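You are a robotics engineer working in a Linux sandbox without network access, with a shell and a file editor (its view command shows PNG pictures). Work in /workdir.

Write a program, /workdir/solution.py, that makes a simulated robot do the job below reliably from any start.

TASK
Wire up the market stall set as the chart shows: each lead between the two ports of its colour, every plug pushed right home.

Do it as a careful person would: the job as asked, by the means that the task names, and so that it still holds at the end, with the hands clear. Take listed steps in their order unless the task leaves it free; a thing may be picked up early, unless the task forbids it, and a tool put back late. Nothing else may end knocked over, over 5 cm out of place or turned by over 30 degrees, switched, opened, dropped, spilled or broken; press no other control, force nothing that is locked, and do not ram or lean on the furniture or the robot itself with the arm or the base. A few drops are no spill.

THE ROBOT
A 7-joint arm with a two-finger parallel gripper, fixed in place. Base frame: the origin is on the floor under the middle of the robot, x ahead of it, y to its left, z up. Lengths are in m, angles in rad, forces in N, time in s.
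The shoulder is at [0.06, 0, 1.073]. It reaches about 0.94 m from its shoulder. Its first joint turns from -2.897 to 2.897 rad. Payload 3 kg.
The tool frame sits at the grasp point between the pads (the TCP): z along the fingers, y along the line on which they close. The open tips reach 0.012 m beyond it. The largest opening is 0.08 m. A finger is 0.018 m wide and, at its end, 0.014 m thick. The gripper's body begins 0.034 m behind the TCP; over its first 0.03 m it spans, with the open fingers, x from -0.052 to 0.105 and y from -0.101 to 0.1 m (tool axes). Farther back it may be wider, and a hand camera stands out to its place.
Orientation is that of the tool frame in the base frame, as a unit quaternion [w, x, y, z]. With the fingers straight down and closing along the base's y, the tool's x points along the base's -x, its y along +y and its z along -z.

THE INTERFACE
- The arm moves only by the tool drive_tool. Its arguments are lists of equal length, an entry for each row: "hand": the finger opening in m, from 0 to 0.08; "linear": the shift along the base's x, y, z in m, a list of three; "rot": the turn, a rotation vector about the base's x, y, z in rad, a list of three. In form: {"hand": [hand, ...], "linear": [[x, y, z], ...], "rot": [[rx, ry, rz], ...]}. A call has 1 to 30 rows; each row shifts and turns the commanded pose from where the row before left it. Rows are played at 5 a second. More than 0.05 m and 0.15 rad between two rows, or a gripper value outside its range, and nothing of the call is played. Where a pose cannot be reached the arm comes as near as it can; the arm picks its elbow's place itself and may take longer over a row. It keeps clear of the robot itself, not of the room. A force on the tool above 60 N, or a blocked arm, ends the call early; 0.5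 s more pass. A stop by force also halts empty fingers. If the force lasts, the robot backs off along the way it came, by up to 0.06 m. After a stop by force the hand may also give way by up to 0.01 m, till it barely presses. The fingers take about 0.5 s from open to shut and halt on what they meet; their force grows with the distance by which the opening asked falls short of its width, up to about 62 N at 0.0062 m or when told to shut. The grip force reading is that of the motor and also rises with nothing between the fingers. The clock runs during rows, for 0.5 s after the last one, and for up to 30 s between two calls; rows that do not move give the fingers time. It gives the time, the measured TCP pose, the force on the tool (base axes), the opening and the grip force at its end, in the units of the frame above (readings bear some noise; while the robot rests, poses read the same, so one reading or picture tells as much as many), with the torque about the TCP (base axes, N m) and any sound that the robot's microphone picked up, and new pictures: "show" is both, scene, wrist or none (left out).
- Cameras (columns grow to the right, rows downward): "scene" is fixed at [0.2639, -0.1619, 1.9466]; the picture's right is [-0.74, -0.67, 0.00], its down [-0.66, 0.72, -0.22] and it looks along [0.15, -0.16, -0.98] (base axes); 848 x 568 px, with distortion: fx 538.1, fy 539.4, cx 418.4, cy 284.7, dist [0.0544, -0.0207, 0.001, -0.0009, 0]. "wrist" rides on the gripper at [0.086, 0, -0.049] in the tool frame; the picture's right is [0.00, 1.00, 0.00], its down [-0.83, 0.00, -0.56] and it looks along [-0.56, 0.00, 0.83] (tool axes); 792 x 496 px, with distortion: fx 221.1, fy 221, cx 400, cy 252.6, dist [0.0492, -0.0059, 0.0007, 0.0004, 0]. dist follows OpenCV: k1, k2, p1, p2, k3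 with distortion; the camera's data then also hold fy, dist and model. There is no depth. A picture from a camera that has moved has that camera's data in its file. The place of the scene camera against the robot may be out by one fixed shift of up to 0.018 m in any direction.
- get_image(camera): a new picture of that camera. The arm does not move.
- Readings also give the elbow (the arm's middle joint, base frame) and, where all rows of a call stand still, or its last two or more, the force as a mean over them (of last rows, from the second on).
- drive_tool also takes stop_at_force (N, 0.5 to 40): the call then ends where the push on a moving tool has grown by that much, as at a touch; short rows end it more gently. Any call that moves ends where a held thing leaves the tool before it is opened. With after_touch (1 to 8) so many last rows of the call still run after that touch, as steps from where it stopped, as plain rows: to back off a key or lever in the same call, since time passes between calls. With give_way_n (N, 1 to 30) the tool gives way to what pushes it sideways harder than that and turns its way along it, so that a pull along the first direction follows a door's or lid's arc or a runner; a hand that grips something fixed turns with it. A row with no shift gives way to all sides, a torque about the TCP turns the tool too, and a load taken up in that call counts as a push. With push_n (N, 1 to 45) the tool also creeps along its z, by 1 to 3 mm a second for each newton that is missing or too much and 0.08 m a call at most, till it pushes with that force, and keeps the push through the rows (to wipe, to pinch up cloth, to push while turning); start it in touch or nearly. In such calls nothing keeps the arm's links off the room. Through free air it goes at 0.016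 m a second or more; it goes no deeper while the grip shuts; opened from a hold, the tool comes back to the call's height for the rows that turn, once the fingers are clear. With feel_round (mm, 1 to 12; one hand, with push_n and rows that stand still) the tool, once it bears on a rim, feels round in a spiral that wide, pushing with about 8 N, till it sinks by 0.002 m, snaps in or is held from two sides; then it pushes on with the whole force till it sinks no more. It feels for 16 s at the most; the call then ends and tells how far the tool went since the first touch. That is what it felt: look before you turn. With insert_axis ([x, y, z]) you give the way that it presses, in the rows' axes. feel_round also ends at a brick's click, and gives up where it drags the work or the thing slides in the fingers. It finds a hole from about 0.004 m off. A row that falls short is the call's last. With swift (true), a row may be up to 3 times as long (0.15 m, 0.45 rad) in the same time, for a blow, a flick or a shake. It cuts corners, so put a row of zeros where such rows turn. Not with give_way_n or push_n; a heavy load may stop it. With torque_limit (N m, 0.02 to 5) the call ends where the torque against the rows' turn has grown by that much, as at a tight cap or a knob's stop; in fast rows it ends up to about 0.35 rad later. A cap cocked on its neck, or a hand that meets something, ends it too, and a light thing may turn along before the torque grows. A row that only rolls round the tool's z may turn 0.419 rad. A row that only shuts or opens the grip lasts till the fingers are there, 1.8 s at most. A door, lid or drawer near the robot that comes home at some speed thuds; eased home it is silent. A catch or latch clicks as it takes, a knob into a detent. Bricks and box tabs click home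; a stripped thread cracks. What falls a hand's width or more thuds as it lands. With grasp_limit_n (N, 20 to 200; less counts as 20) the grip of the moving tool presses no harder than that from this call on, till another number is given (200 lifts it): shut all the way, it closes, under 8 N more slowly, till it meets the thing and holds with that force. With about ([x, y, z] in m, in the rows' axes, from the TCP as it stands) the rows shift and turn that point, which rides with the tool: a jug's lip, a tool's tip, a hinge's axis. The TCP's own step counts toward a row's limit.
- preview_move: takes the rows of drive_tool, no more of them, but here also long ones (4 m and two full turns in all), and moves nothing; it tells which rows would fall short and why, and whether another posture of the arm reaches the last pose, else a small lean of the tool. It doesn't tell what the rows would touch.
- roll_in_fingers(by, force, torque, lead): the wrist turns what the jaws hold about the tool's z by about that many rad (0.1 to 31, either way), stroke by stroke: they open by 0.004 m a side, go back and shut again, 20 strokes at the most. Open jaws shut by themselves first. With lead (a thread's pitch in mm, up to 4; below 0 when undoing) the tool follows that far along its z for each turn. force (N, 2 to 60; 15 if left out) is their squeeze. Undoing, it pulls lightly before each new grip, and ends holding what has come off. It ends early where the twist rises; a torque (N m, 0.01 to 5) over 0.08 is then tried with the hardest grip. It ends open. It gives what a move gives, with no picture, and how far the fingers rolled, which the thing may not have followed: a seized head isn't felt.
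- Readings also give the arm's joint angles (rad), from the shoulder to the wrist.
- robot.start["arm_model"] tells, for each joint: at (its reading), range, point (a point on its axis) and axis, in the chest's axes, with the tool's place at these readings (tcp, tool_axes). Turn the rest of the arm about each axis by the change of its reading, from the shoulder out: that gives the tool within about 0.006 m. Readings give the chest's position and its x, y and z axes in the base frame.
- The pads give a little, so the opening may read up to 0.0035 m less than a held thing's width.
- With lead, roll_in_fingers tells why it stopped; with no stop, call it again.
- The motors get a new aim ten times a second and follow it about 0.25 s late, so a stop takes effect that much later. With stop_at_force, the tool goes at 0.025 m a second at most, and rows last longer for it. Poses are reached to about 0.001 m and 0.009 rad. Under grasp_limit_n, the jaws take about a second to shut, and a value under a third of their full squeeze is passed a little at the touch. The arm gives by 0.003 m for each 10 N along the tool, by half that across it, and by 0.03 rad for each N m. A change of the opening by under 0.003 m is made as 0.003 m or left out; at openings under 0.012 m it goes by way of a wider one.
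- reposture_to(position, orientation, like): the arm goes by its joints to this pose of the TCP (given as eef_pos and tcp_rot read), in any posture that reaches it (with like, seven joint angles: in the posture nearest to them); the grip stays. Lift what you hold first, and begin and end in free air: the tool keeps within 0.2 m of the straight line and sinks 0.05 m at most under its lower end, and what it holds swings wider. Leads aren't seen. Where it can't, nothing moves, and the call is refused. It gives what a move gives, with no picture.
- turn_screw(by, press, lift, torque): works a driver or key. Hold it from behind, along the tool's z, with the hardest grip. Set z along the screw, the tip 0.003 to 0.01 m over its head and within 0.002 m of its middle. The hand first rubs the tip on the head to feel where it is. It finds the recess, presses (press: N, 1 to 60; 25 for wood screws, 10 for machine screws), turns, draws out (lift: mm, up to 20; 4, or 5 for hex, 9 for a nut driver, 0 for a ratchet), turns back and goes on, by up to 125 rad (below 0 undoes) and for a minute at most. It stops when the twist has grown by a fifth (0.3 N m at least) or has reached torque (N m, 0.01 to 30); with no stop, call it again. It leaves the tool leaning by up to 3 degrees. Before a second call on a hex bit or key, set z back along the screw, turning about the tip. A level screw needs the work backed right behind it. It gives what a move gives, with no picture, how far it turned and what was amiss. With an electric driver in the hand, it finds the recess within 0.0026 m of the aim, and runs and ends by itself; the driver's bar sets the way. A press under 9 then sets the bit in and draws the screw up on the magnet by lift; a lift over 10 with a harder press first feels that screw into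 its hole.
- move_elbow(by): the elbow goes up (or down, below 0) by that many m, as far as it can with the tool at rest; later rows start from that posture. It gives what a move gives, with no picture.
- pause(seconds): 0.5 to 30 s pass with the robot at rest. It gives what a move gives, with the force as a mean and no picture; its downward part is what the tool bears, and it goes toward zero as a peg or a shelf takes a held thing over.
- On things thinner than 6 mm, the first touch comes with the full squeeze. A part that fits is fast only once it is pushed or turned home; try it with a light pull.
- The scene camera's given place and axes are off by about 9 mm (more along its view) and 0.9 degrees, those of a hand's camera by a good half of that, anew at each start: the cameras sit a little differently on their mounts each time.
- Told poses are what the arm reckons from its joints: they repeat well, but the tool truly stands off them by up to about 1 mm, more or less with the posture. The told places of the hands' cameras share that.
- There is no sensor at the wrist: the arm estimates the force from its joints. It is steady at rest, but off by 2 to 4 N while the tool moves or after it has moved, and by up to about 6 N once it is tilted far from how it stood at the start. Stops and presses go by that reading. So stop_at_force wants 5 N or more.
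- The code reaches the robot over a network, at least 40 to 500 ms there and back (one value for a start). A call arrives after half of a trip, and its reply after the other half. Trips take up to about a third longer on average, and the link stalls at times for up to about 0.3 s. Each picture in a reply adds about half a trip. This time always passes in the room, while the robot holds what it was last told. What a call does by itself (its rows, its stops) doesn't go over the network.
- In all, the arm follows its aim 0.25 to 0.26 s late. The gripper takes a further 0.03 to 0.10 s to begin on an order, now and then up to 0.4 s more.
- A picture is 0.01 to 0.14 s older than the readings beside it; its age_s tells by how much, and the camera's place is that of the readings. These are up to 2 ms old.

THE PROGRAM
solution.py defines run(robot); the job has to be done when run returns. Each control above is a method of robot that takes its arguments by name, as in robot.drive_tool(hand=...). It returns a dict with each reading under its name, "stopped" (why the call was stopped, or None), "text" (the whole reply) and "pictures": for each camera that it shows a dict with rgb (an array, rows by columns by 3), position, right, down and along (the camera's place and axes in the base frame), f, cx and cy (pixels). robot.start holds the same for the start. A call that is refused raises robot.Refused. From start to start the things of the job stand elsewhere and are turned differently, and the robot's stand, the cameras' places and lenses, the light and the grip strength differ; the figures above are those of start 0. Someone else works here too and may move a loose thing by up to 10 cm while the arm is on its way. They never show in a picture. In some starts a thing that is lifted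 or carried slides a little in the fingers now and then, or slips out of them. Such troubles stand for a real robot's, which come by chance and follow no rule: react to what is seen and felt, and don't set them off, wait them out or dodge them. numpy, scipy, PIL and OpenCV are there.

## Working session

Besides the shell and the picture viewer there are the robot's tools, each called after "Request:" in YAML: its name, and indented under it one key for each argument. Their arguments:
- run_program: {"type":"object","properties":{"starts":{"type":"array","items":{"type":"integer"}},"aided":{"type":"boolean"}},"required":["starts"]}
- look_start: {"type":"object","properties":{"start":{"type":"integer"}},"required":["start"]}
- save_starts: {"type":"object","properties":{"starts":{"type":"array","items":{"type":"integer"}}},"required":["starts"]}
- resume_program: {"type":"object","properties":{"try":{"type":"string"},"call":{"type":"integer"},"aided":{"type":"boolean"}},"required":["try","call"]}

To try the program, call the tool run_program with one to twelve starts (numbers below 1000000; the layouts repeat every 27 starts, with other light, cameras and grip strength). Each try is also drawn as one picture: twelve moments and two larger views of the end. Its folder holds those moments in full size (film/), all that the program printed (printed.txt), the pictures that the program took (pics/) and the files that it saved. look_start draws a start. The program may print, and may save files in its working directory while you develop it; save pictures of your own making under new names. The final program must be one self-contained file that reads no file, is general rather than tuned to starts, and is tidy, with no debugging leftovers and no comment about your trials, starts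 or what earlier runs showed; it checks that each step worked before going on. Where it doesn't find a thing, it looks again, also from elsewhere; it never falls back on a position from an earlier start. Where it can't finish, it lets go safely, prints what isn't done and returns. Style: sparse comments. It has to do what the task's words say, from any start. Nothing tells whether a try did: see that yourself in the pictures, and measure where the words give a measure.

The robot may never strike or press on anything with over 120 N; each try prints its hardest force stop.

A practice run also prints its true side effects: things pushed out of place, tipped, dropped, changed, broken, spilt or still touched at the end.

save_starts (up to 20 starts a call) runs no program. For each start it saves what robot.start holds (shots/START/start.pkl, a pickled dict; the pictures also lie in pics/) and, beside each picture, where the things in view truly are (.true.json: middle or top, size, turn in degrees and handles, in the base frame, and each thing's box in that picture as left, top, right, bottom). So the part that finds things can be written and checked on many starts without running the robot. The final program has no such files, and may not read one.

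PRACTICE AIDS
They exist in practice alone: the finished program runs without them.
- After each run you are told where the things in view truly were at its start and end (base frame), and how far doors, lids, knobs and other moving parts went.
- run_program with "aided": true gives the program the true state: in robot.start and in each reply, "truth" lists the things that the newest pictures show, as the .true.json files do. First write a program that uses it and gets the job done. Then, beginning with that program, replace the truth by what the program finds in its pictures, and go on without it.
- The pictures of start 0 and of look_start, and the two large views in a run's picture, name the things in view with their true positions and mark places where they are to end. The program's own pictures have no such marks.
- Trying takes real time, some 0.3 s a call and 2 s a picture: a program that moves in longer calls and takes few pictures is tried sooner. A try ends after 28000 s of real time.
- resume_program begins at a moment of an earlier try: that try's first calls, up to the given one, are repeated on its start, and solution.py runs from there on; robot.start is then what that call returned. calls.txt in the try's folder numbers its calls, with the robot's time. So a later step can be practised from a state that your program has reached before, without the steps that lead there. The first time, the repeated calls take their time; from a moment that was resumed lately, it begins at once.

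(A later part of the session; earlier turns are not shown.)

```bash
cd /workdir && cat src/50_*; cat s2.py t21.py t28.py lib.py ed.py show.py; python s2.py 025
```

```text
# ---------------------------------------------------------------- stall

# boxes in the frame of a device's first port: ahead, left, up
BODIES = {
    "drawer": [((0.0, -0.07, -0.04), (0.28, 0.15, 0.055))],
    "printer": [((0.0, -0.096, -0.04), (0.18, 0.036, 0.17))],
    "till": [((0.0, -0.181, -0.04), (0.18, 0.061, 0.22))],
    "reader": [((0.0, -0.046, -0.04), (0.15, 0.046, 0.08))],
    "modem": [((0.0, -0.09, -0.04), (0.05, 0.03, 0.073)), ((0.034, -0.079, 0.07), (0.042, 0.019, 0.126)),
              ((0.01, -0.112, -0.04), (0.04, 0.05, -0.035))],
    "battery": [((0.0, -0.123, -0.04), (0.2, 0.037, 0.09))],
}
SEATED_PLUG = ((-0.045, -0.009, -0.008), (0.0, 0.009, 0.008))
HANDLE = np.array([0.13, -0.043, 0.118])


class Port:
    def __init__(self, colour, device, place=None, yaw=0.0):
        self.colour, self.device, self.place, self.yaw = colour, device, place, yaw
        self.filled = self.home = False

    @property
    def axes(self):
        return frame(self.yaw)

    def at(self, ahead, left=0.0, up=0.0):
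        return self.place + self.axes @ [ahead, left, up]

    def local(self, points):
        return (points - self.place) @ self.axes

    def moved(self, place, yaw=None):
        return Port(self.colour, self.device, place, self.yaw if yaw is None else yaw)


class Stall:
    """The row of devices. Its frame lies on the table, under the faces of those that are screwed down."""

    def __init__(self, inner_places):
        self.ports = [Port(colour, device) for device, colours in CHART.items() for colour in colours]
        for port, place in zip(self.ports[1:], inner_places):
            port.place = place
        middle, self.yaw = row_frame(np.array([port.place for port in self.on(*SCREWED_DOWN)]))
        till_yaw = row_frame(np.array([port.place for port in self.on("till")]))[1]
        for port in self.ports:
            port.yaw = till_yaw if port.device == "till" else self.yaw
        self.origin, self.axes = middle - PORT_HEIGHT * UP, frame(self.yaw)
        self.level = self.origin[2]

    def on(self, *devices):
        return [port for port in self.ports if port.device in devices]

    def free(self, colour):
        return [port for port in self.ports if port.colour == colour and not port.filled]

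    def at(self, ahead, left, up):
        return self.origin + self.axes @ [ahead, left, up]

    def local(self, points):
        return (points - self.origin) @ self.axes

    def is_plausible(self):
        steps = [np.linalg.norm(a.place - b.place) for a, b in zip(self.ports, self.ports[1:]) if a.device == b.device]
        return (np.allclose(steps, PORT_PITCH, atol=0.005)
                and all(abs(self.local(port.place)[0]) < 0.004 for port in self.on(*SCREWED_DOWN)))

    def put(self, port, place, yaw):
        """Notes a port's new pose; the other ports of its device go along."""
        before, after = port.moved(port.place), port.moved(place, yaw)
        for mate in self.on(port.device):
            mate.place, mate.yaw = place if mate is port else after.at(*before.local(mate.place)), yaw

    def clearance(self, points, supposed=None):
        """Least distance from the points to the devices, one of which may be supposed to stand elsewhere."""
        gaps = [box_gap(port.local(points), SEATED_PLUG) for port in self.ports if port.filled]
        for device, boxes in BODIES.items():
            port = supposed if supposed and supposed.device == device else self.on(device)[0]
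            if port.place is not None:
                gaps += [box_gap(port.local(points), box) for box in boxes]
        return min(gaps)


def find_row(arm):
    """The table's rough level, and the middle and heading of the row of leads."""
    first = arm.picture()
    height = arm.place[2]
    out = bearing(arm.place - arm.shoulder)
    for azimuth in (None, 0.0, 0.7, -0.7):
        if azimuth is not None:
            out = azimuth
            first = arm.look(np.r_[(arm.shoulder + 0.38 * heading(out))[:2], height], tool_axes(out, 0.0))
        aside = heading(out - np.copysign(np.pi / 2, out))
        second = arm.look(arm.aim + 0.12 * aside, tool_axes(0.5 * out, -0.1), hand=0.08)
        level, points = locate_leads(first, second)
        if len(points) >= 80:
            return (level, *row_frame(points))
    raise Stuck("the leads were not found")


def match_chart(groups, poses, yaw):
    """The stall, if the sightings hold the ports between the drawer and the battery in the chart's order."""
    local = poses[:, :3] @ frame(yaw)
    order = [i for i in np.argsort(-local[:, 1]) if abs(local[i, 2] - np.median(local[:, 2])) < 0.005]
    best, least = None, 60
    for chosen in map(list, itertools.combinations(order, 2 * len(KINDS) - 2)):
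        stall = Stall(poses[chosen, :3])
        cost = sum(unlikeness(groups[i], port.colour) for i, port in zip(chosen, stall.ports[1:]))
        if cost < least and stall.is_plausible():
            best, least = stall, cost
    dbg("chart", least, len(order), len(groups))  #DBG
    return best


def survey(arm):
    """The stall with its fixed ports, and all the sightings of ports."""
    level, middle, yaw = find_row(arm)
    middle[2] = level
    arm.lens.white = grey_of(arm.look(middle + frame(yaw) @ [0.08, 0, 0.22], tool_axes(yaw, 0.15)).rgb)
    patches, views = find_patches(arm.view), []

    def look(place, towards, tilt):
        axes = tool_axes(towards, arm.easy_tilt(place, tilt))
        place = arm.within_reach(place, axes)
        if not arm.go(place, axes, look=True):
            arm.go(np.r_[arm.aim[:2], level + SAFE_HEIGHT] - 0.05 * heading(yaw))
            arm.unwind(np.r_[place[:2], level + SAFE_HEIGHT] - 0.05 * heading(yaw))
            arm.go(place, axes, look=True)
        views.append(arm.picture())
        patches.extend(find_patches(views[-1]))

    def sighted():
        return np.array([group[0]["pose"] for group in group_patches(patches, level)]).reshape(-1, 4)

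    for sides, height in (((0.27, -0.25), 0.17), ((0.4, 0.13, -0.13, -0.36), 0.2)):
        for side in sides:
            poses = sighted()
            if len(poses) >= 3:
                yaw += np.median(wrap(poses[:, 3] - yaw))
                middle += heading(yaw) * (np.median((poses[:, :3] - middle) @ heading(yaw)) - 0.25)
            look(middle + frame(yaw) @ [0.08, side, height], yaw, 0.4)
        poses = sighted()
        if len(poses) < 4:
            continue
        # Close views with the hand turned various ways tell the camera's error from the ports' places.
        yaw += np.median(wrap(poses[:, 3] - yaw))
        local = poses[:, :3] @ frame(yaw)
        local = local[np.abs(local[:, 0] - np.median(local[:, 0])) < 0.12]
        stations = np.linspace(local[:, 1].min() + 0.02, local[:, 1].max() - 0.02, 10)
        swings = [(0.45, 0.25, 0.09), (-0.45, 0.65, 0.055), (0.45, 0.65, 0.055), (-0.45, 0.25, 0.09)]
        for i, side in enumerate(stations):
            swing, tilt, rise = (0.0, 0.5, 0.05) if i in (0, len(stations) - 1) else swings[i % 4]
            front = local[np.abs(local[:, 1] - side) < 0.2, 0].min(initial=np.median(local[:, 0]))
            target = frame(yaw) @ [front, side, np.median(local[:, 2]) + rise]
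            look(target - (0.1 if swing else 0.08) * heading(yaw + swing), yaw + swing, tilt)
        arm.lens.white = np.median([grey_of(view.rgb[:len(view.rgb) // 2]) for view in views], 0)
        groups = [group for group in group_patches(patches, level) if len(group) > 1]
        stall = match_chart(groups, adjust(groups, arm.lens), yaw) if calibrate(arm, views, groups) else None
        dbg("cal", arm.lens.error, [len(g) for g in groups], [(round(float(g[0]["hue"])), round(float(g[0]["hole"]))) for g in groups])  #DBG
        if stall:
            return stall, patches
    raise Stuck("the ports were not found")


def find_handle(view, stall, near):
    """The battery's port as told by the orange bar of its handle, or None."""
    ahead, left = np.mgrid[-0.16:0.16:0.001, -0.16:0.16:0.001]
    points = np.r_[near[:2], stall.level + PORT_HEIGHT + HANDLE[2]] + np.stack([ahead, left, 0 * left], -1) @ stall.axes.T
    mask = sample(view.leads["orange"] + view.leads["red"], view.project(points))
    guesses = []
    for yaw in np.radians(np.arange(-60, 61, 2)):
        bar = np.zeros((131, 131), np.float32)
        fill_hull(bar, (CORNERS * [20, 112, 0] @ frame(yaw).T)[:, 1::-1] + 65, 1)
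        _, score, _, cell = cv2.minMaxLoc(cv2.filter2D(mask, -1, (2 * bar - cv2.dilate(bar, disc(7))) / bar.sum()))
        guesses.append((score, stall.yaw + yaw, cell))
    score, yaw, cell = max(guesses)
    dbg("handle", score, np.degrees(yaw - stall.yaw), stall.local(points[cell[::-1]]))  #DBG
    return stall.ports[-1].moved(points[cell[::-1]] - frame(yaw) @ HANDLE, yaw) if score > 0.45 else None


# compact summary: drops the force trace of clean insertions
import sys,re,io,contextlib,glob,os
from sum import summarize
for pat in sys.argv[1:]:
  for d in sorted(glob.glob('runs/'+pat+'*')):
    d=os.path.basename(d); b=io.StringIO()
    try:
        with contextlib.redirect_stdout(b): summarize(d)
    except Exception as e: print(d,'ERR',e)
    print('##',d,open('runs/%s/printed.txt'%d).read().strip()[-300:]); ok=[]
    for l in b.getvalue().splitlines():
        l=re.sub(r'( -?\d+\.\d:-?\d+)+\*( -?\d+\.\d:-?\d+)?',lambda m:' IN%d'%max(int(x) for x in re.findall(r':(-?\d+)',m.group(0))) if m.group(0).count(':')<11 else m.group(0),l)
        l=re.sub(r' S[a-z]-?0\.\d(?= |$)','',l).replace(' nosight','~').replace('  ',' ')
        m=re.fullmatch(r'#\d+ (\w)\d\.>(\d) \(-?\d+,-?\d+\|-?\d+,-?\d\) ?~? ?(DRAW\d+)?~? IN(\d+)',l)
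        if m: ok.append('%s%s%s:%s'%(m.group(1),m.group(2),'d' if m.group(3) else '',m.group(4)))
        else:
            if ok: print('  ',*ok); ok=[]
            print(l)
from lib import *
d=sys.argv[1]; L,lens,st=setup('runs/'+d); k=int(sys.argv[2]); port=st.ports[k]
for i in range(int(sys.argv[3]),int(sys.argv[4])):
    r=L[i]; ts=[x for x in truths(r) if x['name']==port.colour+' plug']
    t=min(ts,key=lambda x:np.linalg.norm(np.subtract(x['centre'],r['eef_pos']))) if ts else None
    w,x,y,z=r['tcp_rot']; A=Rotation.from_quat([x,y,z,w]).as_matrix(); zz=A[:,2]@port.axes; yy=A[:,1]@port.axes
    print(i,'P' if r['pictures'] else ' ',np.round(port.local(np.array(r['eef_pos']))*1e3,1),'tilt %.1f yaw %.1f roll %.1f'%tuple(np.degrees([np.arctan2(zz[0],-zz[2]),-yy[0],yy[2]])),'F',np.round(np.array(r['wrist_force'])@port.axes),'T',np.round(np.array(r['wrist_torque'])@port.axes,2),r['gripper_width'],r['grip_force'],t and (np.round(port.local(np.array(t['centre']))*1e3,1).tolist(),round(wrap(t['yaw']+90-np.degrees(port.yaw),360)),t['tilt']-90),r.get('heard',''))
from lib import *
L=[]
for f in sorted(glob.glob('runs/'+sys.argv[1]+'/log[0-9]*.pkl')): L+=pickle.load(open(f,'rb'))
for i in eval(sys.argv[2]):
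    r=L[i]; print(i,r['eef_pos'],r['tcp_rot'],r['wrist_force'],r['wrist_torque'],[{k:v for k,v in x.items() if k in('centre','yaw','tilt')} for x in truths(r) if sys.argv[3] in x['name']])
import glob,pickle,sys
exec(''.join(open(f).read() for f in sorted(glob.glob('/workdir/src/*.py'))))
from montage import montage
np.set_printoptions(suppress=True, linewidth=200, precision=4)
def load(d):
    L=[]
    for f in sorted(glob.glob(d+'/log[0-9]*.pkl')): L+=pickle.load(open(f,'rb'))
    for r in L:
        for c,p in r['pictures'].items(): p['rgb']=cv2.imdecode(p['rgb'],1)
    return L
def setup(d):
    L=load(d); S=pickle.load(open(d+'/survey.pkl','rb'))
    lens=Lens(); lens.error=S['error']; lens.white=S['white']
    st=Stall(np.array([p[1] for p in S['ports'][1:-1]]))
    for i in (0,-1): st.ports[i].place,st.ports[i].yaw=S['ports'][i][1:]
    return L,lens,st
def truths(r):
    t=r.get('truth') or []
    if isinstance(t,dict): t=[x for v in t.values() for x in v]
    return t
def true_seat(r,port):
    for x in truths(r):
        if x['name']==port.colour+' plug':
            k=KINDS[port.colour]; l=port.local(np.array(x['centre']))+[(0.038-k.nose)/2,0,0]
            if np.linalg.norm(l)<0.02: return l,x
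def draw_box(im,v,port,box,k,col=(255,0,255)):
    C=lattice(*zip(*box))
    for a,b in itertools.combinations(C,2):
        if (a!=b).sum()==1:
            P=port.place+np.linspace(a,b,12)@port.axes.T
            cv2.polylines(im,[np.int32(((v.project(P)+0.5)*k-0.5)*16)],False,col,1,cv2.LINE_AA,4)
def sub(f,old,new):
    p='/workdir/src/'+f; import glob; p=glob.glob(p+'*')[0]; s=open(p).read()
    assert s.count(old)==1,(f,s.count(old),old[:60]); open(p,'w').write(s.replace(old,new))
def between(f,a,b,new):
    import glob; p=glob.glob('/workdir/src/'+f+'*')[0]; s=open(p).read()
    assert s.count(a)==1,(f,s.count(a),a); i=s.index(a); j=s.index(b,i) if b else len(s); open(p,'w').write(s[:i]+new+s[j:])
from lib import *
d=sys.argv[1]; L=load(d)
idx=[i for i,r in enumerate(L) if 'wrist' in r['pictures']]
if len(sys.argv)>2:
    sel=eval(sys.argv[2]); idx=[i for i in idx if i in sel]
sc=float(sys.argv[3]) if len(sys.argv)>3 else 0.6
print(idx)
montage([L[i]['pictures']['wrist']['rgb'][::-1,::-1,::-1].copy() for i in idx],int(1600//(792*sc)),'viz/a.png',sc,labels=idx)
## 025_start10 Not done: the drawer is not back in its place.
Not done: no plug is home in the modem's red port.
   g6:15 g4:12 b2:17
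#72 b0.>3 (-42,188|24,2) c4/trace SHIFTc [-167. 138.]
#79 b1.>3 (-42,188|24,2) c4/trace SHIFTc [-167. 138.]
#87 b2.>3 (-42,187|23,2) c4/trace SHIFTc [-167. 138.]
#95 b3.>3 (-42,188|23,2) c4/trace SHIFTc [-167. 138.]
#103 b4.>3 (-43,187|22,3) c4/trace SHIFTc [-167. 138.]
#111 b5.>3 (-42,187|22,3) c4/trace SHIFTc [-167. 137.]
#119 o0 !REACH@119 UNW.>1 (-88,373|-7,2) IN14
#141 o0.>0 push drawer 0.018000000000000002 0.45 0. L L push drawer 0.01 0.45 0.04 -1.1006424313 L L push drawer 0.01 0.45 0.04 -1.1006424313 L L
#154 o1.>0 (-76,457|15,2) 1.9:3 2.9:4 4.2:3 6.0:5 7.9:8 10.2:9 12.1:10 14.4:9 17.4:11 20.1:9 21.4:9 21.7:8 22.4:5 22.5:-4 22.5:-4 22.5:-4 So4.3 IN9
   y7d:17 y5:11 r9:13
#254 r0.>8 (-201,-128|65,0) DRAW29 -0.6:5 0.6:6 0.7:12 -0.7:8 0.6:8 0.7:12 -1.5:8 -0.3:4 0.8:6 1.0:10 1.1:13 2.0:16 3.1:19 4.5:22 5.6:26 6.6:23 7.6:19 7.7:26 7.7:25 7.8:25 7.8:-2 7.7:-2 7.7:-3 Sr6.2(m0.74 0.98) Sr6.2(m0.72 0.98) Sr5.5(m0.74 0.99)
#301 i0 Sr7.3 Sr6.1(m0.76 0.98) Sr5.6(m0.73 0.96) Sr6.3(m0.74 0.96) Sb-4.3(m0.04 1.00) Sb-4.7(m0.20 1.00) So0.3...
#318 b0.>3 (-42,186|22,2) c4/trace SHIFTc [-142. 161.]
   b3:14
#345 i0 !REACH@345 UNW Sr7.4(m0.61 0.95) Sr6.1(m0.72 0.95) Sr6.1(m0.74 0.96) Sr6.2(m0.74 0.99)
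#360 i0 Sr6.5 Sr6.1(m0.73 0.98) Sr5.8(m0.73 0.95) Sr6.4(m0.73 0.93) Sb1.0 END oobbgygy?r 728.1 373
## 025_start17 
   g4:7 g6:10 b3:9 b2:6
#84 o0.>0 (-71,453|-35,-0) trace/20
#86 o1.>0 (-71,453|-35,-0) trace/20
#88 o2.>0 (-72,453|-35,-0) trace/20
   o1:6 o0:6
#126 y0.>7 (-95,-220|-38,3) D100/D100 SHIFTb [-102. -245.]
#135 y1.>5 (-41,-153|-37,0) c4/trace SHIFTc [-142. -130.]
   y5:8 y7:7
#180 r0.>9 (-230,-204|-27,1) h(1.2 m0.7) IN7
#197 r0.>8 (-164,-96|75,1) D92/D86 DRAW88 SHIFTc [-253. -197.]
   r8d:5
#223 i0 Sr0.6(m0.79 0.99) END oobbgygyrr 445.3 230
## 025_start4 
#18 r0.>9 (-226,-253|-38,2) h(2.0 m0.7) IN12
   r8d:18 y5:13 y7:12 g6:14 g4:11
#127 b0 !REACH@127 UNW.>3 (-52,281|9,3) IN12
   b2:18 o1:14
#183 o0.>0 (-80,436|13,2) 1.9:2 3.0:3 4.1:4 6.7:2 8.1:7 8.4:9 8.3:10 8.9:9 9.1:5 9.4:-0 9.2:-5 9.2:-4 So3.0 IN9
#219 i0 Sr1.7 Sr1.2 END oobbgygyrr 392.5 228
## 025_start5 
#18 r0.>9 push battery 0.03 -0.45 -0.099 9.8438611 !STOP108@20 L L
   r9:9 r8:8 y5:13
#76 y0 !REACH@76 !REACH@77 UNW.>7 (-138,-280|-70,4) D43/D25 DRAW31 SHIFTb [-117. -180.]
   y7:8 g6:16
#125 g0.>4 (-85,145|47,2) h(1.8 m0.7) IN12
   o0:10 o1d:14 b2:10
#198 b0.>3 (-128,58|-49,2) D61/b69 DRAW53 SHIFTc [-167. 135.]
   b3d:12
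#225 i0 Sr0.5(m0.65 0.97) END oobbgygyrr 483.4 232
## 025_start7 Not done: no plug is home in the battery's red port.
#25 r0.>9 handle 0.7263395190238953 -34.0 [ 0.1910 slide -0.03 -0.04 24.064227395494576 L L
#36 r1.>9 (-170,-195|-12,3) 1.3:1 2.3:4 3.6:4 4.2:10 6.3:12 7.3:15 8.9:23 10.7:23 12.3:24 13.0:24 18.6:12 19.3:4* 19.6:7
#60 r0.>8 (-165,-96|65,6) DRAW43 0.8:2 1.7:5 1.8:10 4.0:10 4.5:16 5.5:20 5.7:26 5.9:26 6.9:23 7.7:24 7.8:24 7.9:25 7.9:-2 7.9:-3 7.8:-2 Sr1.0 IN23
   y7:17 y5:11 g6:21 g4:13 b3:14
#190 b0.>2 (-116,293|9,2) 0.6:5 0.9:7 2.0:10 1.9:13 3.6:13 4.1:19 4.0:28 4.3:29 4.2:25 4.6:24 4.4:24 4.9:26 4.6:-0 4.6:-2 4.6:-4 Sb3.6 5.9:7 5.9:16 5.9:23 5.9:29 6.1:27 6.6:29 6.8:27 7.0:27 6.8:25 Sb2.7 IN30
   o0:14
#267 o0.>1 push drawer 0.01 0.0 -0.0460000000000000
#272 o1.>1 (-70,362|49,4) c4/trace SHIFTc [-178. 336.]
#279 o2.>1 (-68,362|51,3) c7/c71 SHIFTc [-160. 336.]
#286 o3.>1 (-68,361|53,4) c32/c95 SHIFTc [-160. 360.]
#295 o4.>1 (-74,389|52,16) DRAW21~ h(-4.0 m0.3) 1.5:-0 2.2:1 2.9:6 5.0:6 6.6:7 7.4:11 7.9:16 8.3:25 9.1:22 9.5:22 9.6:22 10.0:25 9.9:23 10.0:-4 10.0:-6 10.1:-7 So2.5 IN22
#338 i0 Sy-0.1(m1.00 0.77) Sr2.8 Sr3.5 6.7:9 6.9:15 9.0:9 9.9:8 Sr3.7 7.7:12 8.2:18 12.0:15 14.1:15 16.4:14 18.3:13 18.2:12 18.9:9 18.2:14 18.6:11 18.7:14 Sr4.4
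#377 i0 Sr2.0 Sr3.2 Sr1.9 Sr1.4 Sy0.6(m0.99 0.77)
#401 i0 Sr1.3 Sr2.6 7.5:10 9.0:14 11.7:18 14.0:16 16.8:15 16.4:15 16.9:11 16.8:16 17.3:13 16.9:13 Sr2.6 Sr3.3 handle 0.6422843933105469 -14.0 [ 0.1960 handle 0.6546303033828735 -16.0000000000 Sr1.2 END oobbgygyr? 833.3 446
## 025_start8 
#23 r0.>8 (-92,-264|-23,1) h(1.4 m0.7) IN11
#41 r0.>9 handle 0.7124657034873962 -22.0 [ 0.1859 slide -0.01 -0.01 20.053522829578814 L L
   r9:11 g4:14 g6:10 b3:7
#120 b0.>2 (-94,279|-12,2) D100/b4 SHIFTb [-127. 254.]
   b2:13 o0:11
#164 o0.>1 (-143,182|-67,2) D18/D5 SHIFTb [-127. 157.]
   o1:13 y7:10
#210 y0.>5 (-178,-60|23,15 m0.8) D53/D57 DRAW67 SHIFTc [-166. -13.]
#218 y1...>5 (-276,-66|95,8) IN15
#238 i0 !REACH@238 UNW Sg1.0 Sr0.1(m0.78 0.97) END oobbgygyrr 464.1 248
```

```bash
cd /workdir && grep -n -A22 "#72 " runs/025_start10/dbg.txt | head -40; python t28.py 025_start10 "range(72,81)" "blue plug"; python show.py runs/025_start10 "range(72,82)" 1.0
```

```text
128:   #72 t=133.6 [0.5967 0.1535 0.8516] err [-0.1  0.2 -0.1] F [-3.2   0.25  1.23] w 0.0299 0.0 P  
129-  plugs b[-41. 188.] 24 m0.94
130-  port 3
131-   #73 t=136.7 [0.6139 0.1904 0.8122] err [-0.2 -0.6  0.4] F [-1.37  0.49  0.9 ] w 0.04 0.0 P  
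132-  plug [-42.2 187.5   1.4] [24.3  2.1  1.2] 0.99
133-  grips c4 trace 20
134-   preview every row is in reach
135-   #74 t=140.3 [0.596  0.182  0.7692] err [ 0.1 -0.4 -0.3] F [-1.7  0.2  0.4] w 0.0128 0.0   
136-   #75 t=141.7 [0.5957 0.1826 0.7498] err [-0.1 -0.2  0.1] F [-2.3 -0.2  2.8] w 0.0128 0.5   
137-   #76 t=143.4 [0.5957 0.1825 0.7498] err [-0.1 -0.3  0.1] F [-2.26  0.63  1.37] w 0.002 49.8   
138-  SHIFTc [-167.  138.]
139-   #77 t=144.6 [0.5957 0.1825 0.7498] err [-0.1 -0.3  0.1] F [-2.28  0.65  1.24] w 0.013 0.0   
140-   #78 t=146.4 [0.5945 0.1824 0.7994] err [-0.3 -0.1 -0.3] F [-1.3  1.2  0.7] w 0.013 0.2   
141-== blue 1 t=146
142-   #79 t=148.7 [0.5272 0.1131 0.8516] err [ 0.1  0.3 -0.1] F [-2.02 -1.48  0.25] w 0.0299 0.1 P  
143-  plugs b[-41. 188.] 23 m1.00
144-  port 3
145-   #80 t=151.2 [0.5966 0.1533 0.8513] err [-0.2 -0.1 -0.4] F [-3.31  0.11  1.8 ] w 0.0299 0.1 P  
146-   #81 t=153.7 [0.6143 0.1908 0.8124] err [-0.1  0.1  0.6] F [-1.2   1.45  1.53] w 0.04 0.0 P  
147-  plug [-42.4 187.6   1.6] [23.6  2.5  0.3] 0.97
148-  grips c4 trace 20
149-   preview every row is in reach
150-   #82 t=157.2 [0.596  0.1821 0.7693] err [ 0.4 -0.5 -0.2] F [-2.8  0.5  0.8] w 0.013 0.2   
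72 [0.5967, 0.1535, 0.8516] [0.027, 0.071, 0.997, 0.0] [-3.1, 0.6, 1.4] [-0.01, -0.42, 0.03] [{'centre': [0.673, 0.257, 0.777], 'yaw': -98.0, 'tilt': 89}, {'centre': [0.637, 0.193, 0.742], 'yaw': -74.0, 'tilt': 90}]
73 [0.6139, 0.1904, 0.8122] [0.245, -0.132, 0.96, 0.034] [-1.4, 0.4, 1.2] [-0.28, -0.05, -0.21] [{'centre': [0.673, 0.257, 0.777], 'yaw': -98.0, 'tilt': 89}, {'centre': [0.637, 0.193, 0.742], 'yaw': -74.0, 'tilt': 90}]
74 [0.596, 0.182, 0.7692] [0.026, -0.141, 0.99, 0.004] [-1.7, 0.2, 0.4] [-0.01, -0.15, 0.01] [{'centre': [0.673, 0.257, 0.777], 'yaw': -98.0, 'tilt': 89}, {'centre': [0.637, 0.193, 0.742], 'yaw': -74.0, 'tilt': 90}]
75 [0.5957, 0.1826, 0.7498] [0.027, -0.141, 0.99, 0.004] [-2.3, -0.2, 2.8] [-0.07, -0.28, 0.03] [{'centre': [0.673, 0.257, 0.777], 'yaw': -98.0, 'tilt': 89}, {'centre': [0.637, 0.193, 0.742], 'yaw': -74.0, 'tilt': 90}]
76 [0.5957, 0.1825, 0.7498] [0.027, -0.142, 0.99, 0.004] [-2.4, 0.7, 1.2] [-0.03, -0.25, 0.04] [{'centre': [0.673, 0.257, 0.777], 'yaw': -98.0, 'tilt': 90}, {'centre': [0.637, 0.193, 0.742], 'yaw': -74.0, 'tilt': 90}]
77 [0.5957, 0.1825, 0.7498] [0.027, -0.142, 0.99, 0.004] [-2.3, 0.7, 1.2] [-0.04, -0.24, 0.05] [{'centre': [0.673, 0.257, 0.777], 'yaw': -98.0, 'tilt': 90}, {'centre': [0.637, 0.193, 0.742], 'yaw': -74.0, 'tilt': 90}]
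78 [0.5945, 0.1824, 0.7994] [0.027, -0.141, 0.99, 0.004] [-1.3, 1.2, 0.7] [-0.04, -0.09, -0.05] [{'centre': [0.673, 0.257, 0.777], 'yaw': -98.0, 'tilt': 90}, {'centre': [0.637, 0.193, 0.742], 'yaw': -74.0, 'tilt': 90}]
79 [0.5272, 0.1131, 0.8516] [0.024, 0.071, 0.997, -0.004] [-1.5, -1.5, 0.1] [0.21, -0.09, 0.05] [{'centre': [0.673, 0.257, 0.777], 'yaw': -98.0, 'tilt': 90}, {'centre': [0.637, 0.193, 0.742], 'yaw': -74.0, 'tilt': 90}]
80 [0.5966, 0.1533, 0.8513] [0.027, 0.071, 0.997, -0.003] [-3.6, 0.2, 2.0] [0.02, -0.45, 0.0] [{'centre': [0.673, 0.257, 0.777], 'yaw': -98.0, 'tilt': 90}, {'centre': [0.637, 0.193, 0.742], 'yaw': -74.0, 'tilt': 90}]
[72, 73, 79, 80, 81]
```

View /workdir/viz/a.png

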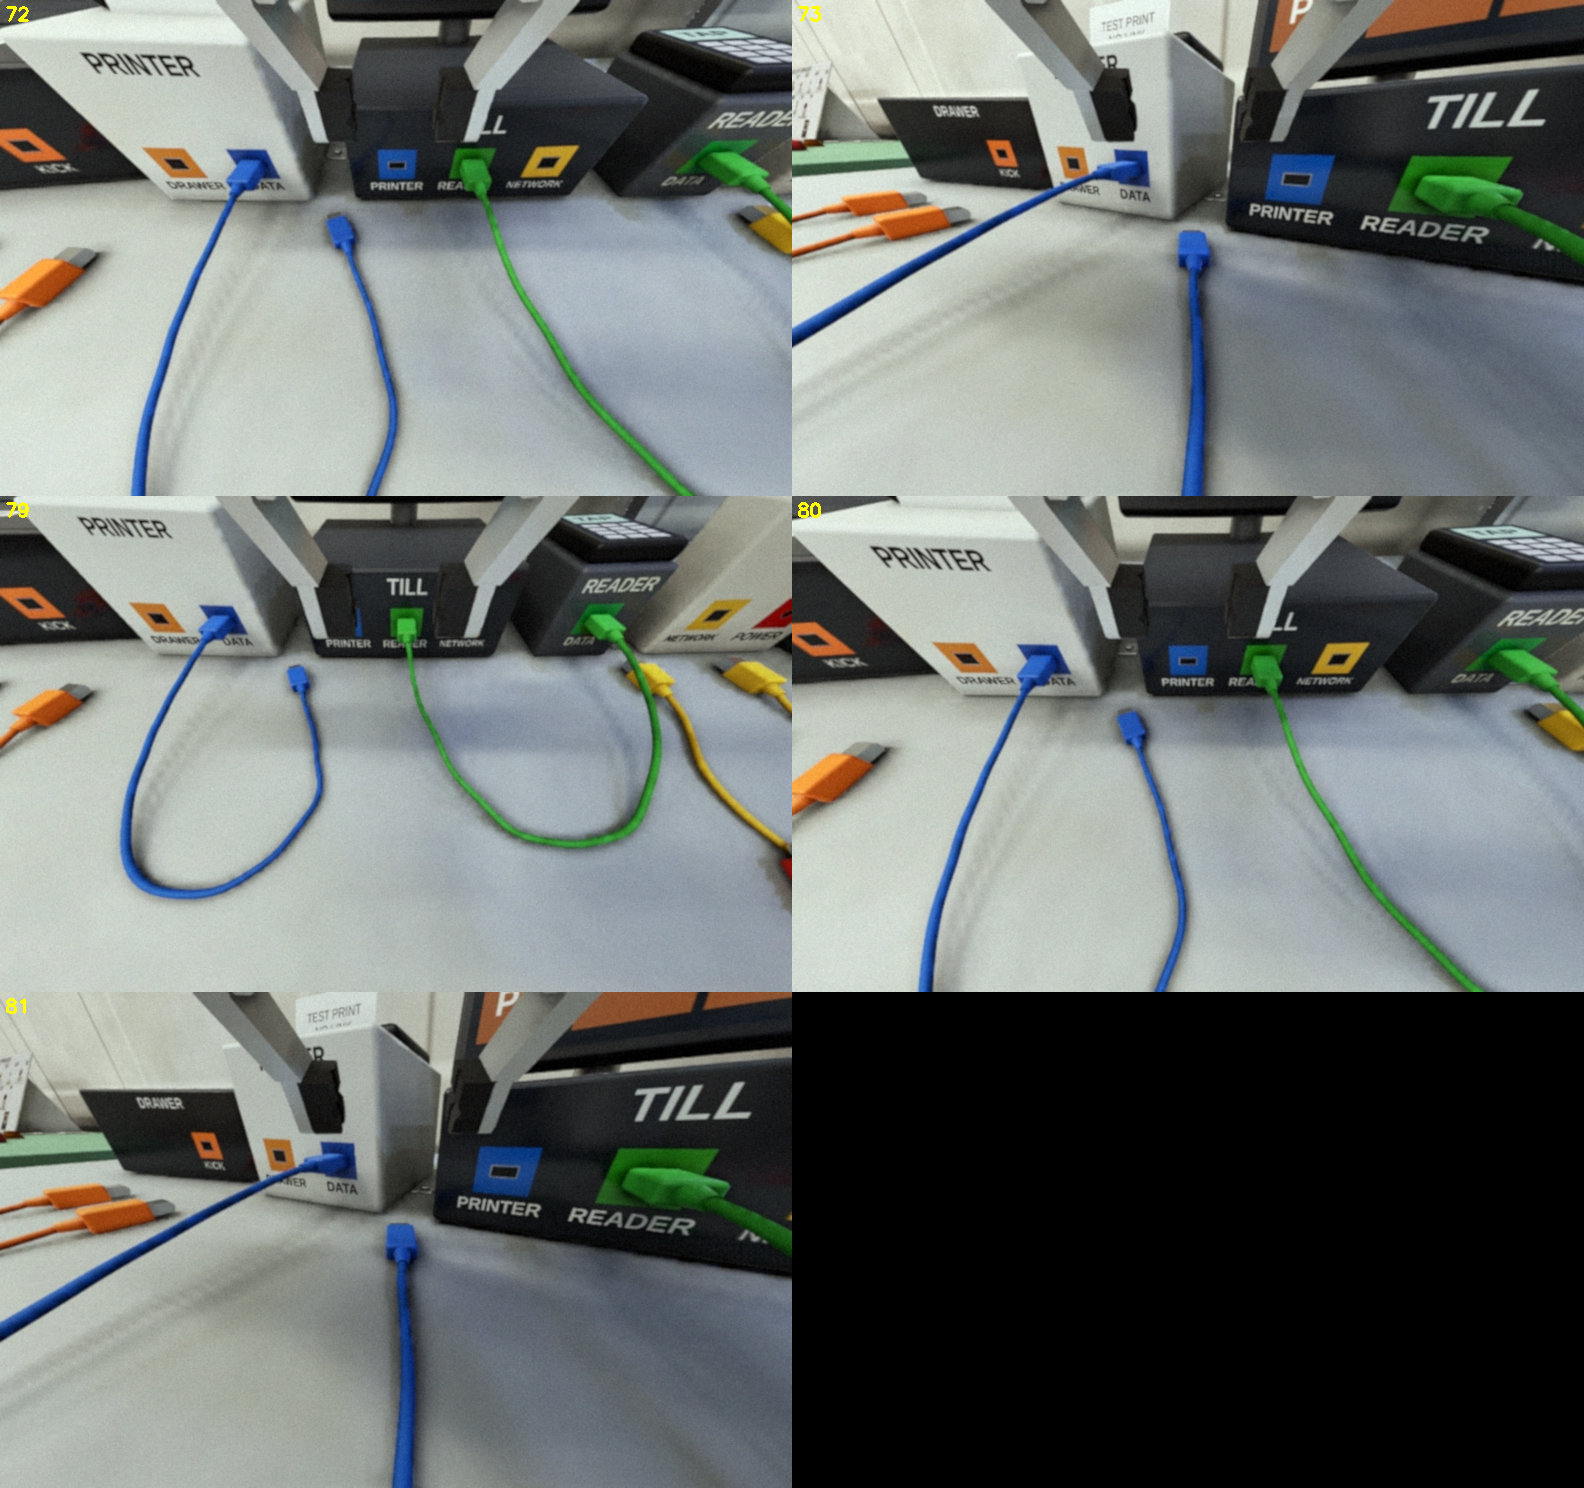

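```bash
cd /workdir && for d in runs/02[15]_*; do echo $d; grep -B3 -A4 "SHIFTc" $d/dbg.txt | grep -o -E "(SHIFTc|DRAW[0-9]+|w [0-9.-]+ [0-9.]+)" | tr '\n' ' ' | sed 's/SHIFTc/\n  SHIFTc/g'; echo; done | cut -c1-220; grep -h -A2 "^push" runs/025_*/dbg.txt | head
```

```text
runs/021_start0
w 0.0023 62.0 DRAW77 w 0.0023 62.1 
  SHIFTc w 0.0021 62.2 w 0.0021 61.7 w 0.013 0.1 w 0.013 0.0 
runs/021_start2
w 0.0027 32.7 DRAW90 w 0.0027 33.5 
  SHIFTc w 0.0027 33.6 w 0.0027 33.1 w 0.0125 0.2 w 0.0125 0.3 
runs/025_start10
w 0.0128 0.0 w 0.0128 0.5 w 0.002 49.8 
  SHIFTc w 0.013 0.0 w 0.013 0.2 w 0.0299 0.1 w 0.013 0.2 w 0.013 0.0 w 0.002 49.5 
  SHIFTc w 0.013 0.0 w 0.013 0.1 w 0.0299 0.0 w 0.013 0.1 w 0.013 0.0 w 0.002 50.3 
  SHIFTc w 0.013 0.1 w 0.0128 0.1 w 0.0299 0.0 w 0.0128 0.0 w 0.0128 0.0 w 0.002 50.3 
  SHIFTc w 0.013 0.0 w 0.013 0.0 w 0.0299 0.0 w 0.013 0.2 w 0.0128 0.0 w 0.002 49.7 
  SHIFTc w 0.013 0.1 w 0.013 0.1 w 0.0299 0.1 w 0.013 0.1 w 0.013 0.1 w 0.002 49.7 
  SHIFTc w 0.0128 0.1 w 0.0128 0.1 w 0.0299 0.1 w 0.0128 0.0 w 0.0128 0.1 w 0.0023 49.9 
  SHIFTc w 0.0023 50.1 w 0.0023 50.2 w 0.0133 0.0 w 0.0133 0.1 
runs/025_start17
w 0.0133 0.1 w 0.0133 0.1 w 0.0023 45.7 
  SHIFTc w 0.0023 44.7 w 0.0023 44.9 w 0.0133 0.1 w 0.0133 0.1 w 0.002 44.9 DRAW88 w 0.002 45.1 
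  SHIFTc w 0.0129 0.0 w 0.0129 0.0 w 0.03 0.3 
runs/025_start4

runs/025_start5
w 0.0016 66.3 DRAW53 w 0.0016 66.6 
  SHIFTc w 0.0137 0.0 w 0.0137 0.0 w 0.0296 0.0 
runs/025_start7
w 0.013 0.0 w 0.013 0.1 w 0.0018 57.8 
  SHIFTc w 0.013 0.1 w 0.013 0.0 w 0.0299 0.1 w 0.013 0.1 w 0.013 0.0 w 0.0018 58.7 
  SHIFTc w 0.0127 0.1 w 0.0127 0.1 w 0.0296 0.1 w 0.0127 0.1 w 0.0127 0.0 w 0.0021 58.7 
  SHIFTc w 0.0021 57.6 w 0.0021 57.8 w 0.013 0.0 w 0.013 0.1 
runs/025_start8
w 0.002 48.9 DRAW67 w 0.002 49.1 
  SHIFTc w 0.013 0.3 w 0.013 0.1 w 0.0299 0.1 
push drawer 0.018000000000000002 0.45 0.08299999999999999 -3.2408430523462854
   #142 t=276.2 [0.6983 0.521  0.8018] err [ 0.4  0.2 -0. ] F [-1.7  2.3  1. ] w 0.0 38.4   
   #143 t=279.9 [0.7215 0.5385 0.8013] err [ 0.3 -0.6 -0.5] F [0.7 0.  1. ] w 0.0 38.3   
--
push drawer 0.01 0.45 0.04 -1.1006424313412617
   #146 t=287.0 [0.7152 0.49   0.8008] err [ 0.6 -0.  -0.9] F [-0.9  2.5  1.3] w 0.0 34.6   
   #147 t=290.1 [0.7291 0.4978 0.8018] err [0.3 0.4 0.1] F [-0.1  2.3 -1.4] w 0.0 34.2   
--
push drawer 0.01 0.45 0.04 -1.1006424313412617
   #150 t=297.3 [0.7232 0.4896 0.8014] err [ 1.1  0.4 -0.5] F [-1.1  0.7  2. ] w 0.0 37.9   
```

```bash
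cd /workdir && sed -n '/#272 /,/#296 /p' runs/025_start7/dbg.txt | cut -c1-150; python show.py runs/025_start7 "range(272,300)" 0.66
```

```text
   #272 t=487.0 [0.8168 0.102  0.8454] err [-0.1 -0.1 -0. ] F [-1.93  0.11 -0.3 ] w 0.0299 0.0 P  
  plugs o[-69. 362.] 49 m1.00
  port 1
   #273 t=491.4 [0.8253 0.139  0.8076] err [ 0.4  0.2 -0.4] F [-3.4   2.87  0.99] w 0.0398 0.0 P  
  plug [-70.  361.8   1.6] [49.   3.7  2.2] 0.99
  grips c4 trace 20
   preview every row is in reach
   #274 t=495.1 [0.7785 0.1107 0.7626] err [-0.1 -0.  -0.7] F [-2.8  0.9 -2.1] w 0.013 0.0   
   #275 t=496.7 [0.7783 0.1112 0.7434] err [-0.4  0.5 -0.2] F [-2.5  2.5  1.2] w 0.013 0.1   
   #276 t=498.4 [0.7783 0.1113 0.7434] err [-0.4  0.6 -0.2] F [-2.58  2.36  1.08] w 0.0018 57.8   
  SHIFTc [-178.  336.]
   #277 t=499.8 [0.7783 0.1113 0.7434] err [-0.4  0.6 -0.2] F [-2.57  2.33  1.07] w 0.013 0.1   
   #278 t=501.7 [0.7772 0.1103 0.7933] err [-0.5 -0.1 -0.3] F [0.4 1.6 0. ] w 0.013 0.0   
== orange 2 t=502
   #279 t=504.6 [0.7773 0.0986 0.8454] err [-0.1  0.2 -0. ] F [-2.99  0.8   0.1 ] w 0.0299 0.1 P  
  plugs o[-68. 362.] 50 m1.00
  port 1
   #280 t=508.5 [0.8262 0.1374 0.8079] err [ 0.1 -0.1 -0.1] F [-3.04  2.72  2.26] w 0.0398 0.0 P  
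  plug [-68.3 361.6   1.2] [51.1  3.1  2.3] 0.99
  grips c7 c71 c56 c83 c4 c4 c69 c70 c87 trace 20
   preview every row is in reach
   #281 t=512.1 [0.7981 0.1127 0.7652] err [ 0.4  0.1 -0.4] F [-4.5  3.2  0.8] w 0.013 0.1   
   #282 t=513.5 [0.7972 0.1127 0.7455] err [-0.1  0.2 -0.3] F [-1.9  3.7  1.7] w 0.013 0.0   
   #283 t=515.2 [0.7971 0.1127 0.7454] err [-0.2  0.2 -0.4] F [-1.61  3.04  0.73] w 0.0018 58.7   
  SHIFTc [-160.  336.]
   #284 t=516.6 [0.7971 0.1127 0.7454] err [-0.2  0.2 -0.4] F [-1.47  2.86  0.59] w 0.0127 0.1   
   #285 t=518.6 [0.789  0.1088 0.7934] err [-0.1 -0.9 -0.4] F [-2.5  2.8 -0.4] w 0.0127 0.1   
== orange 3 t=519
   #286 t=521.7 [0.7765 0.0979 0.8456] err [-0.8 -0.5  0.2] F [-2.87  2.28 -0.15] w 0.0296 0.1 P  
  plugs o[-67. 362.] 52 m1.00
  port 1
   #287 t=525.5 [0.827  0.1363 0.808 ] err [ 0.2  0.1 -0. ] F [-2.75  2.32 -0.32] w 0.0398 0.0 P  
  plug [-67.9 361.    1.8] [52.6  3.6  2.6] 0.99
  grips c32 c95 c64 c86 c4 c29 c109 c74 c99 trace 20
   preview every row is in reach
   #288 t=529.0 [0.7981 0.1097 0.7648] err [-0.2 -0.3 -0.8] F [-4.3  3.9  1. ] w 0.0127 0.1   
   #289 t=530.5 [0.7985 0.1094 0.7457] err [ 0.  -0.9 -0.3] F [-2.8  3.  -0.4] w 0.0127 0.0   
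   #290 t=532.1 [0.7984 0.1094 0.7456] err [-0.1 -0.9 -0.4] F [-2.89  2.87 -0.43] w 0.0021 58.7   
  SHIFTc [-160.  360.]
   #291 t=535.2 [0.7794 0.1803 0.7661] err [ 0.2 -0.7  0. ] F [-2.4  1.6  2.1] w 0.0021 57.6   
   #292 t=536.9 [0.7793 0.1807 0.7461] err [ 0.1 -0.3  0. ] F [-3.2  2.7 -0.2] w 0.0021 57.8   
   #293 t=538.1 [0.7793 0.1807 0.7461] err [ 0.1 -0.3 -0. ] F [-3.42  2.19  0.04] w 0.013 0.0   
   #294 t=539.5 [0.7719 0.1857 0.7937] err [ 0.1  0.1 -0.4] F [-2.6  1.8  0. ] w 0.013 0.1   
== orange 4 t=540
   #295 t=541.6 [0.7913 0.117  0.8455] err [-0.3 -0.9  0.1] F [-2.38  1.91  0.07] w 0.0299 0.0 P  
  plugs o[-72. 391.] 53 m0.87
  port 1
   #296 t=545.3 [0.8392 0.1618 0.8085] err [-0.2 -0.7  0.4] F [-2.43  2.48  0.15] w 0.04 0.0 P  
[272, 273, 279, 280, 286, 287, 295, 296]
```

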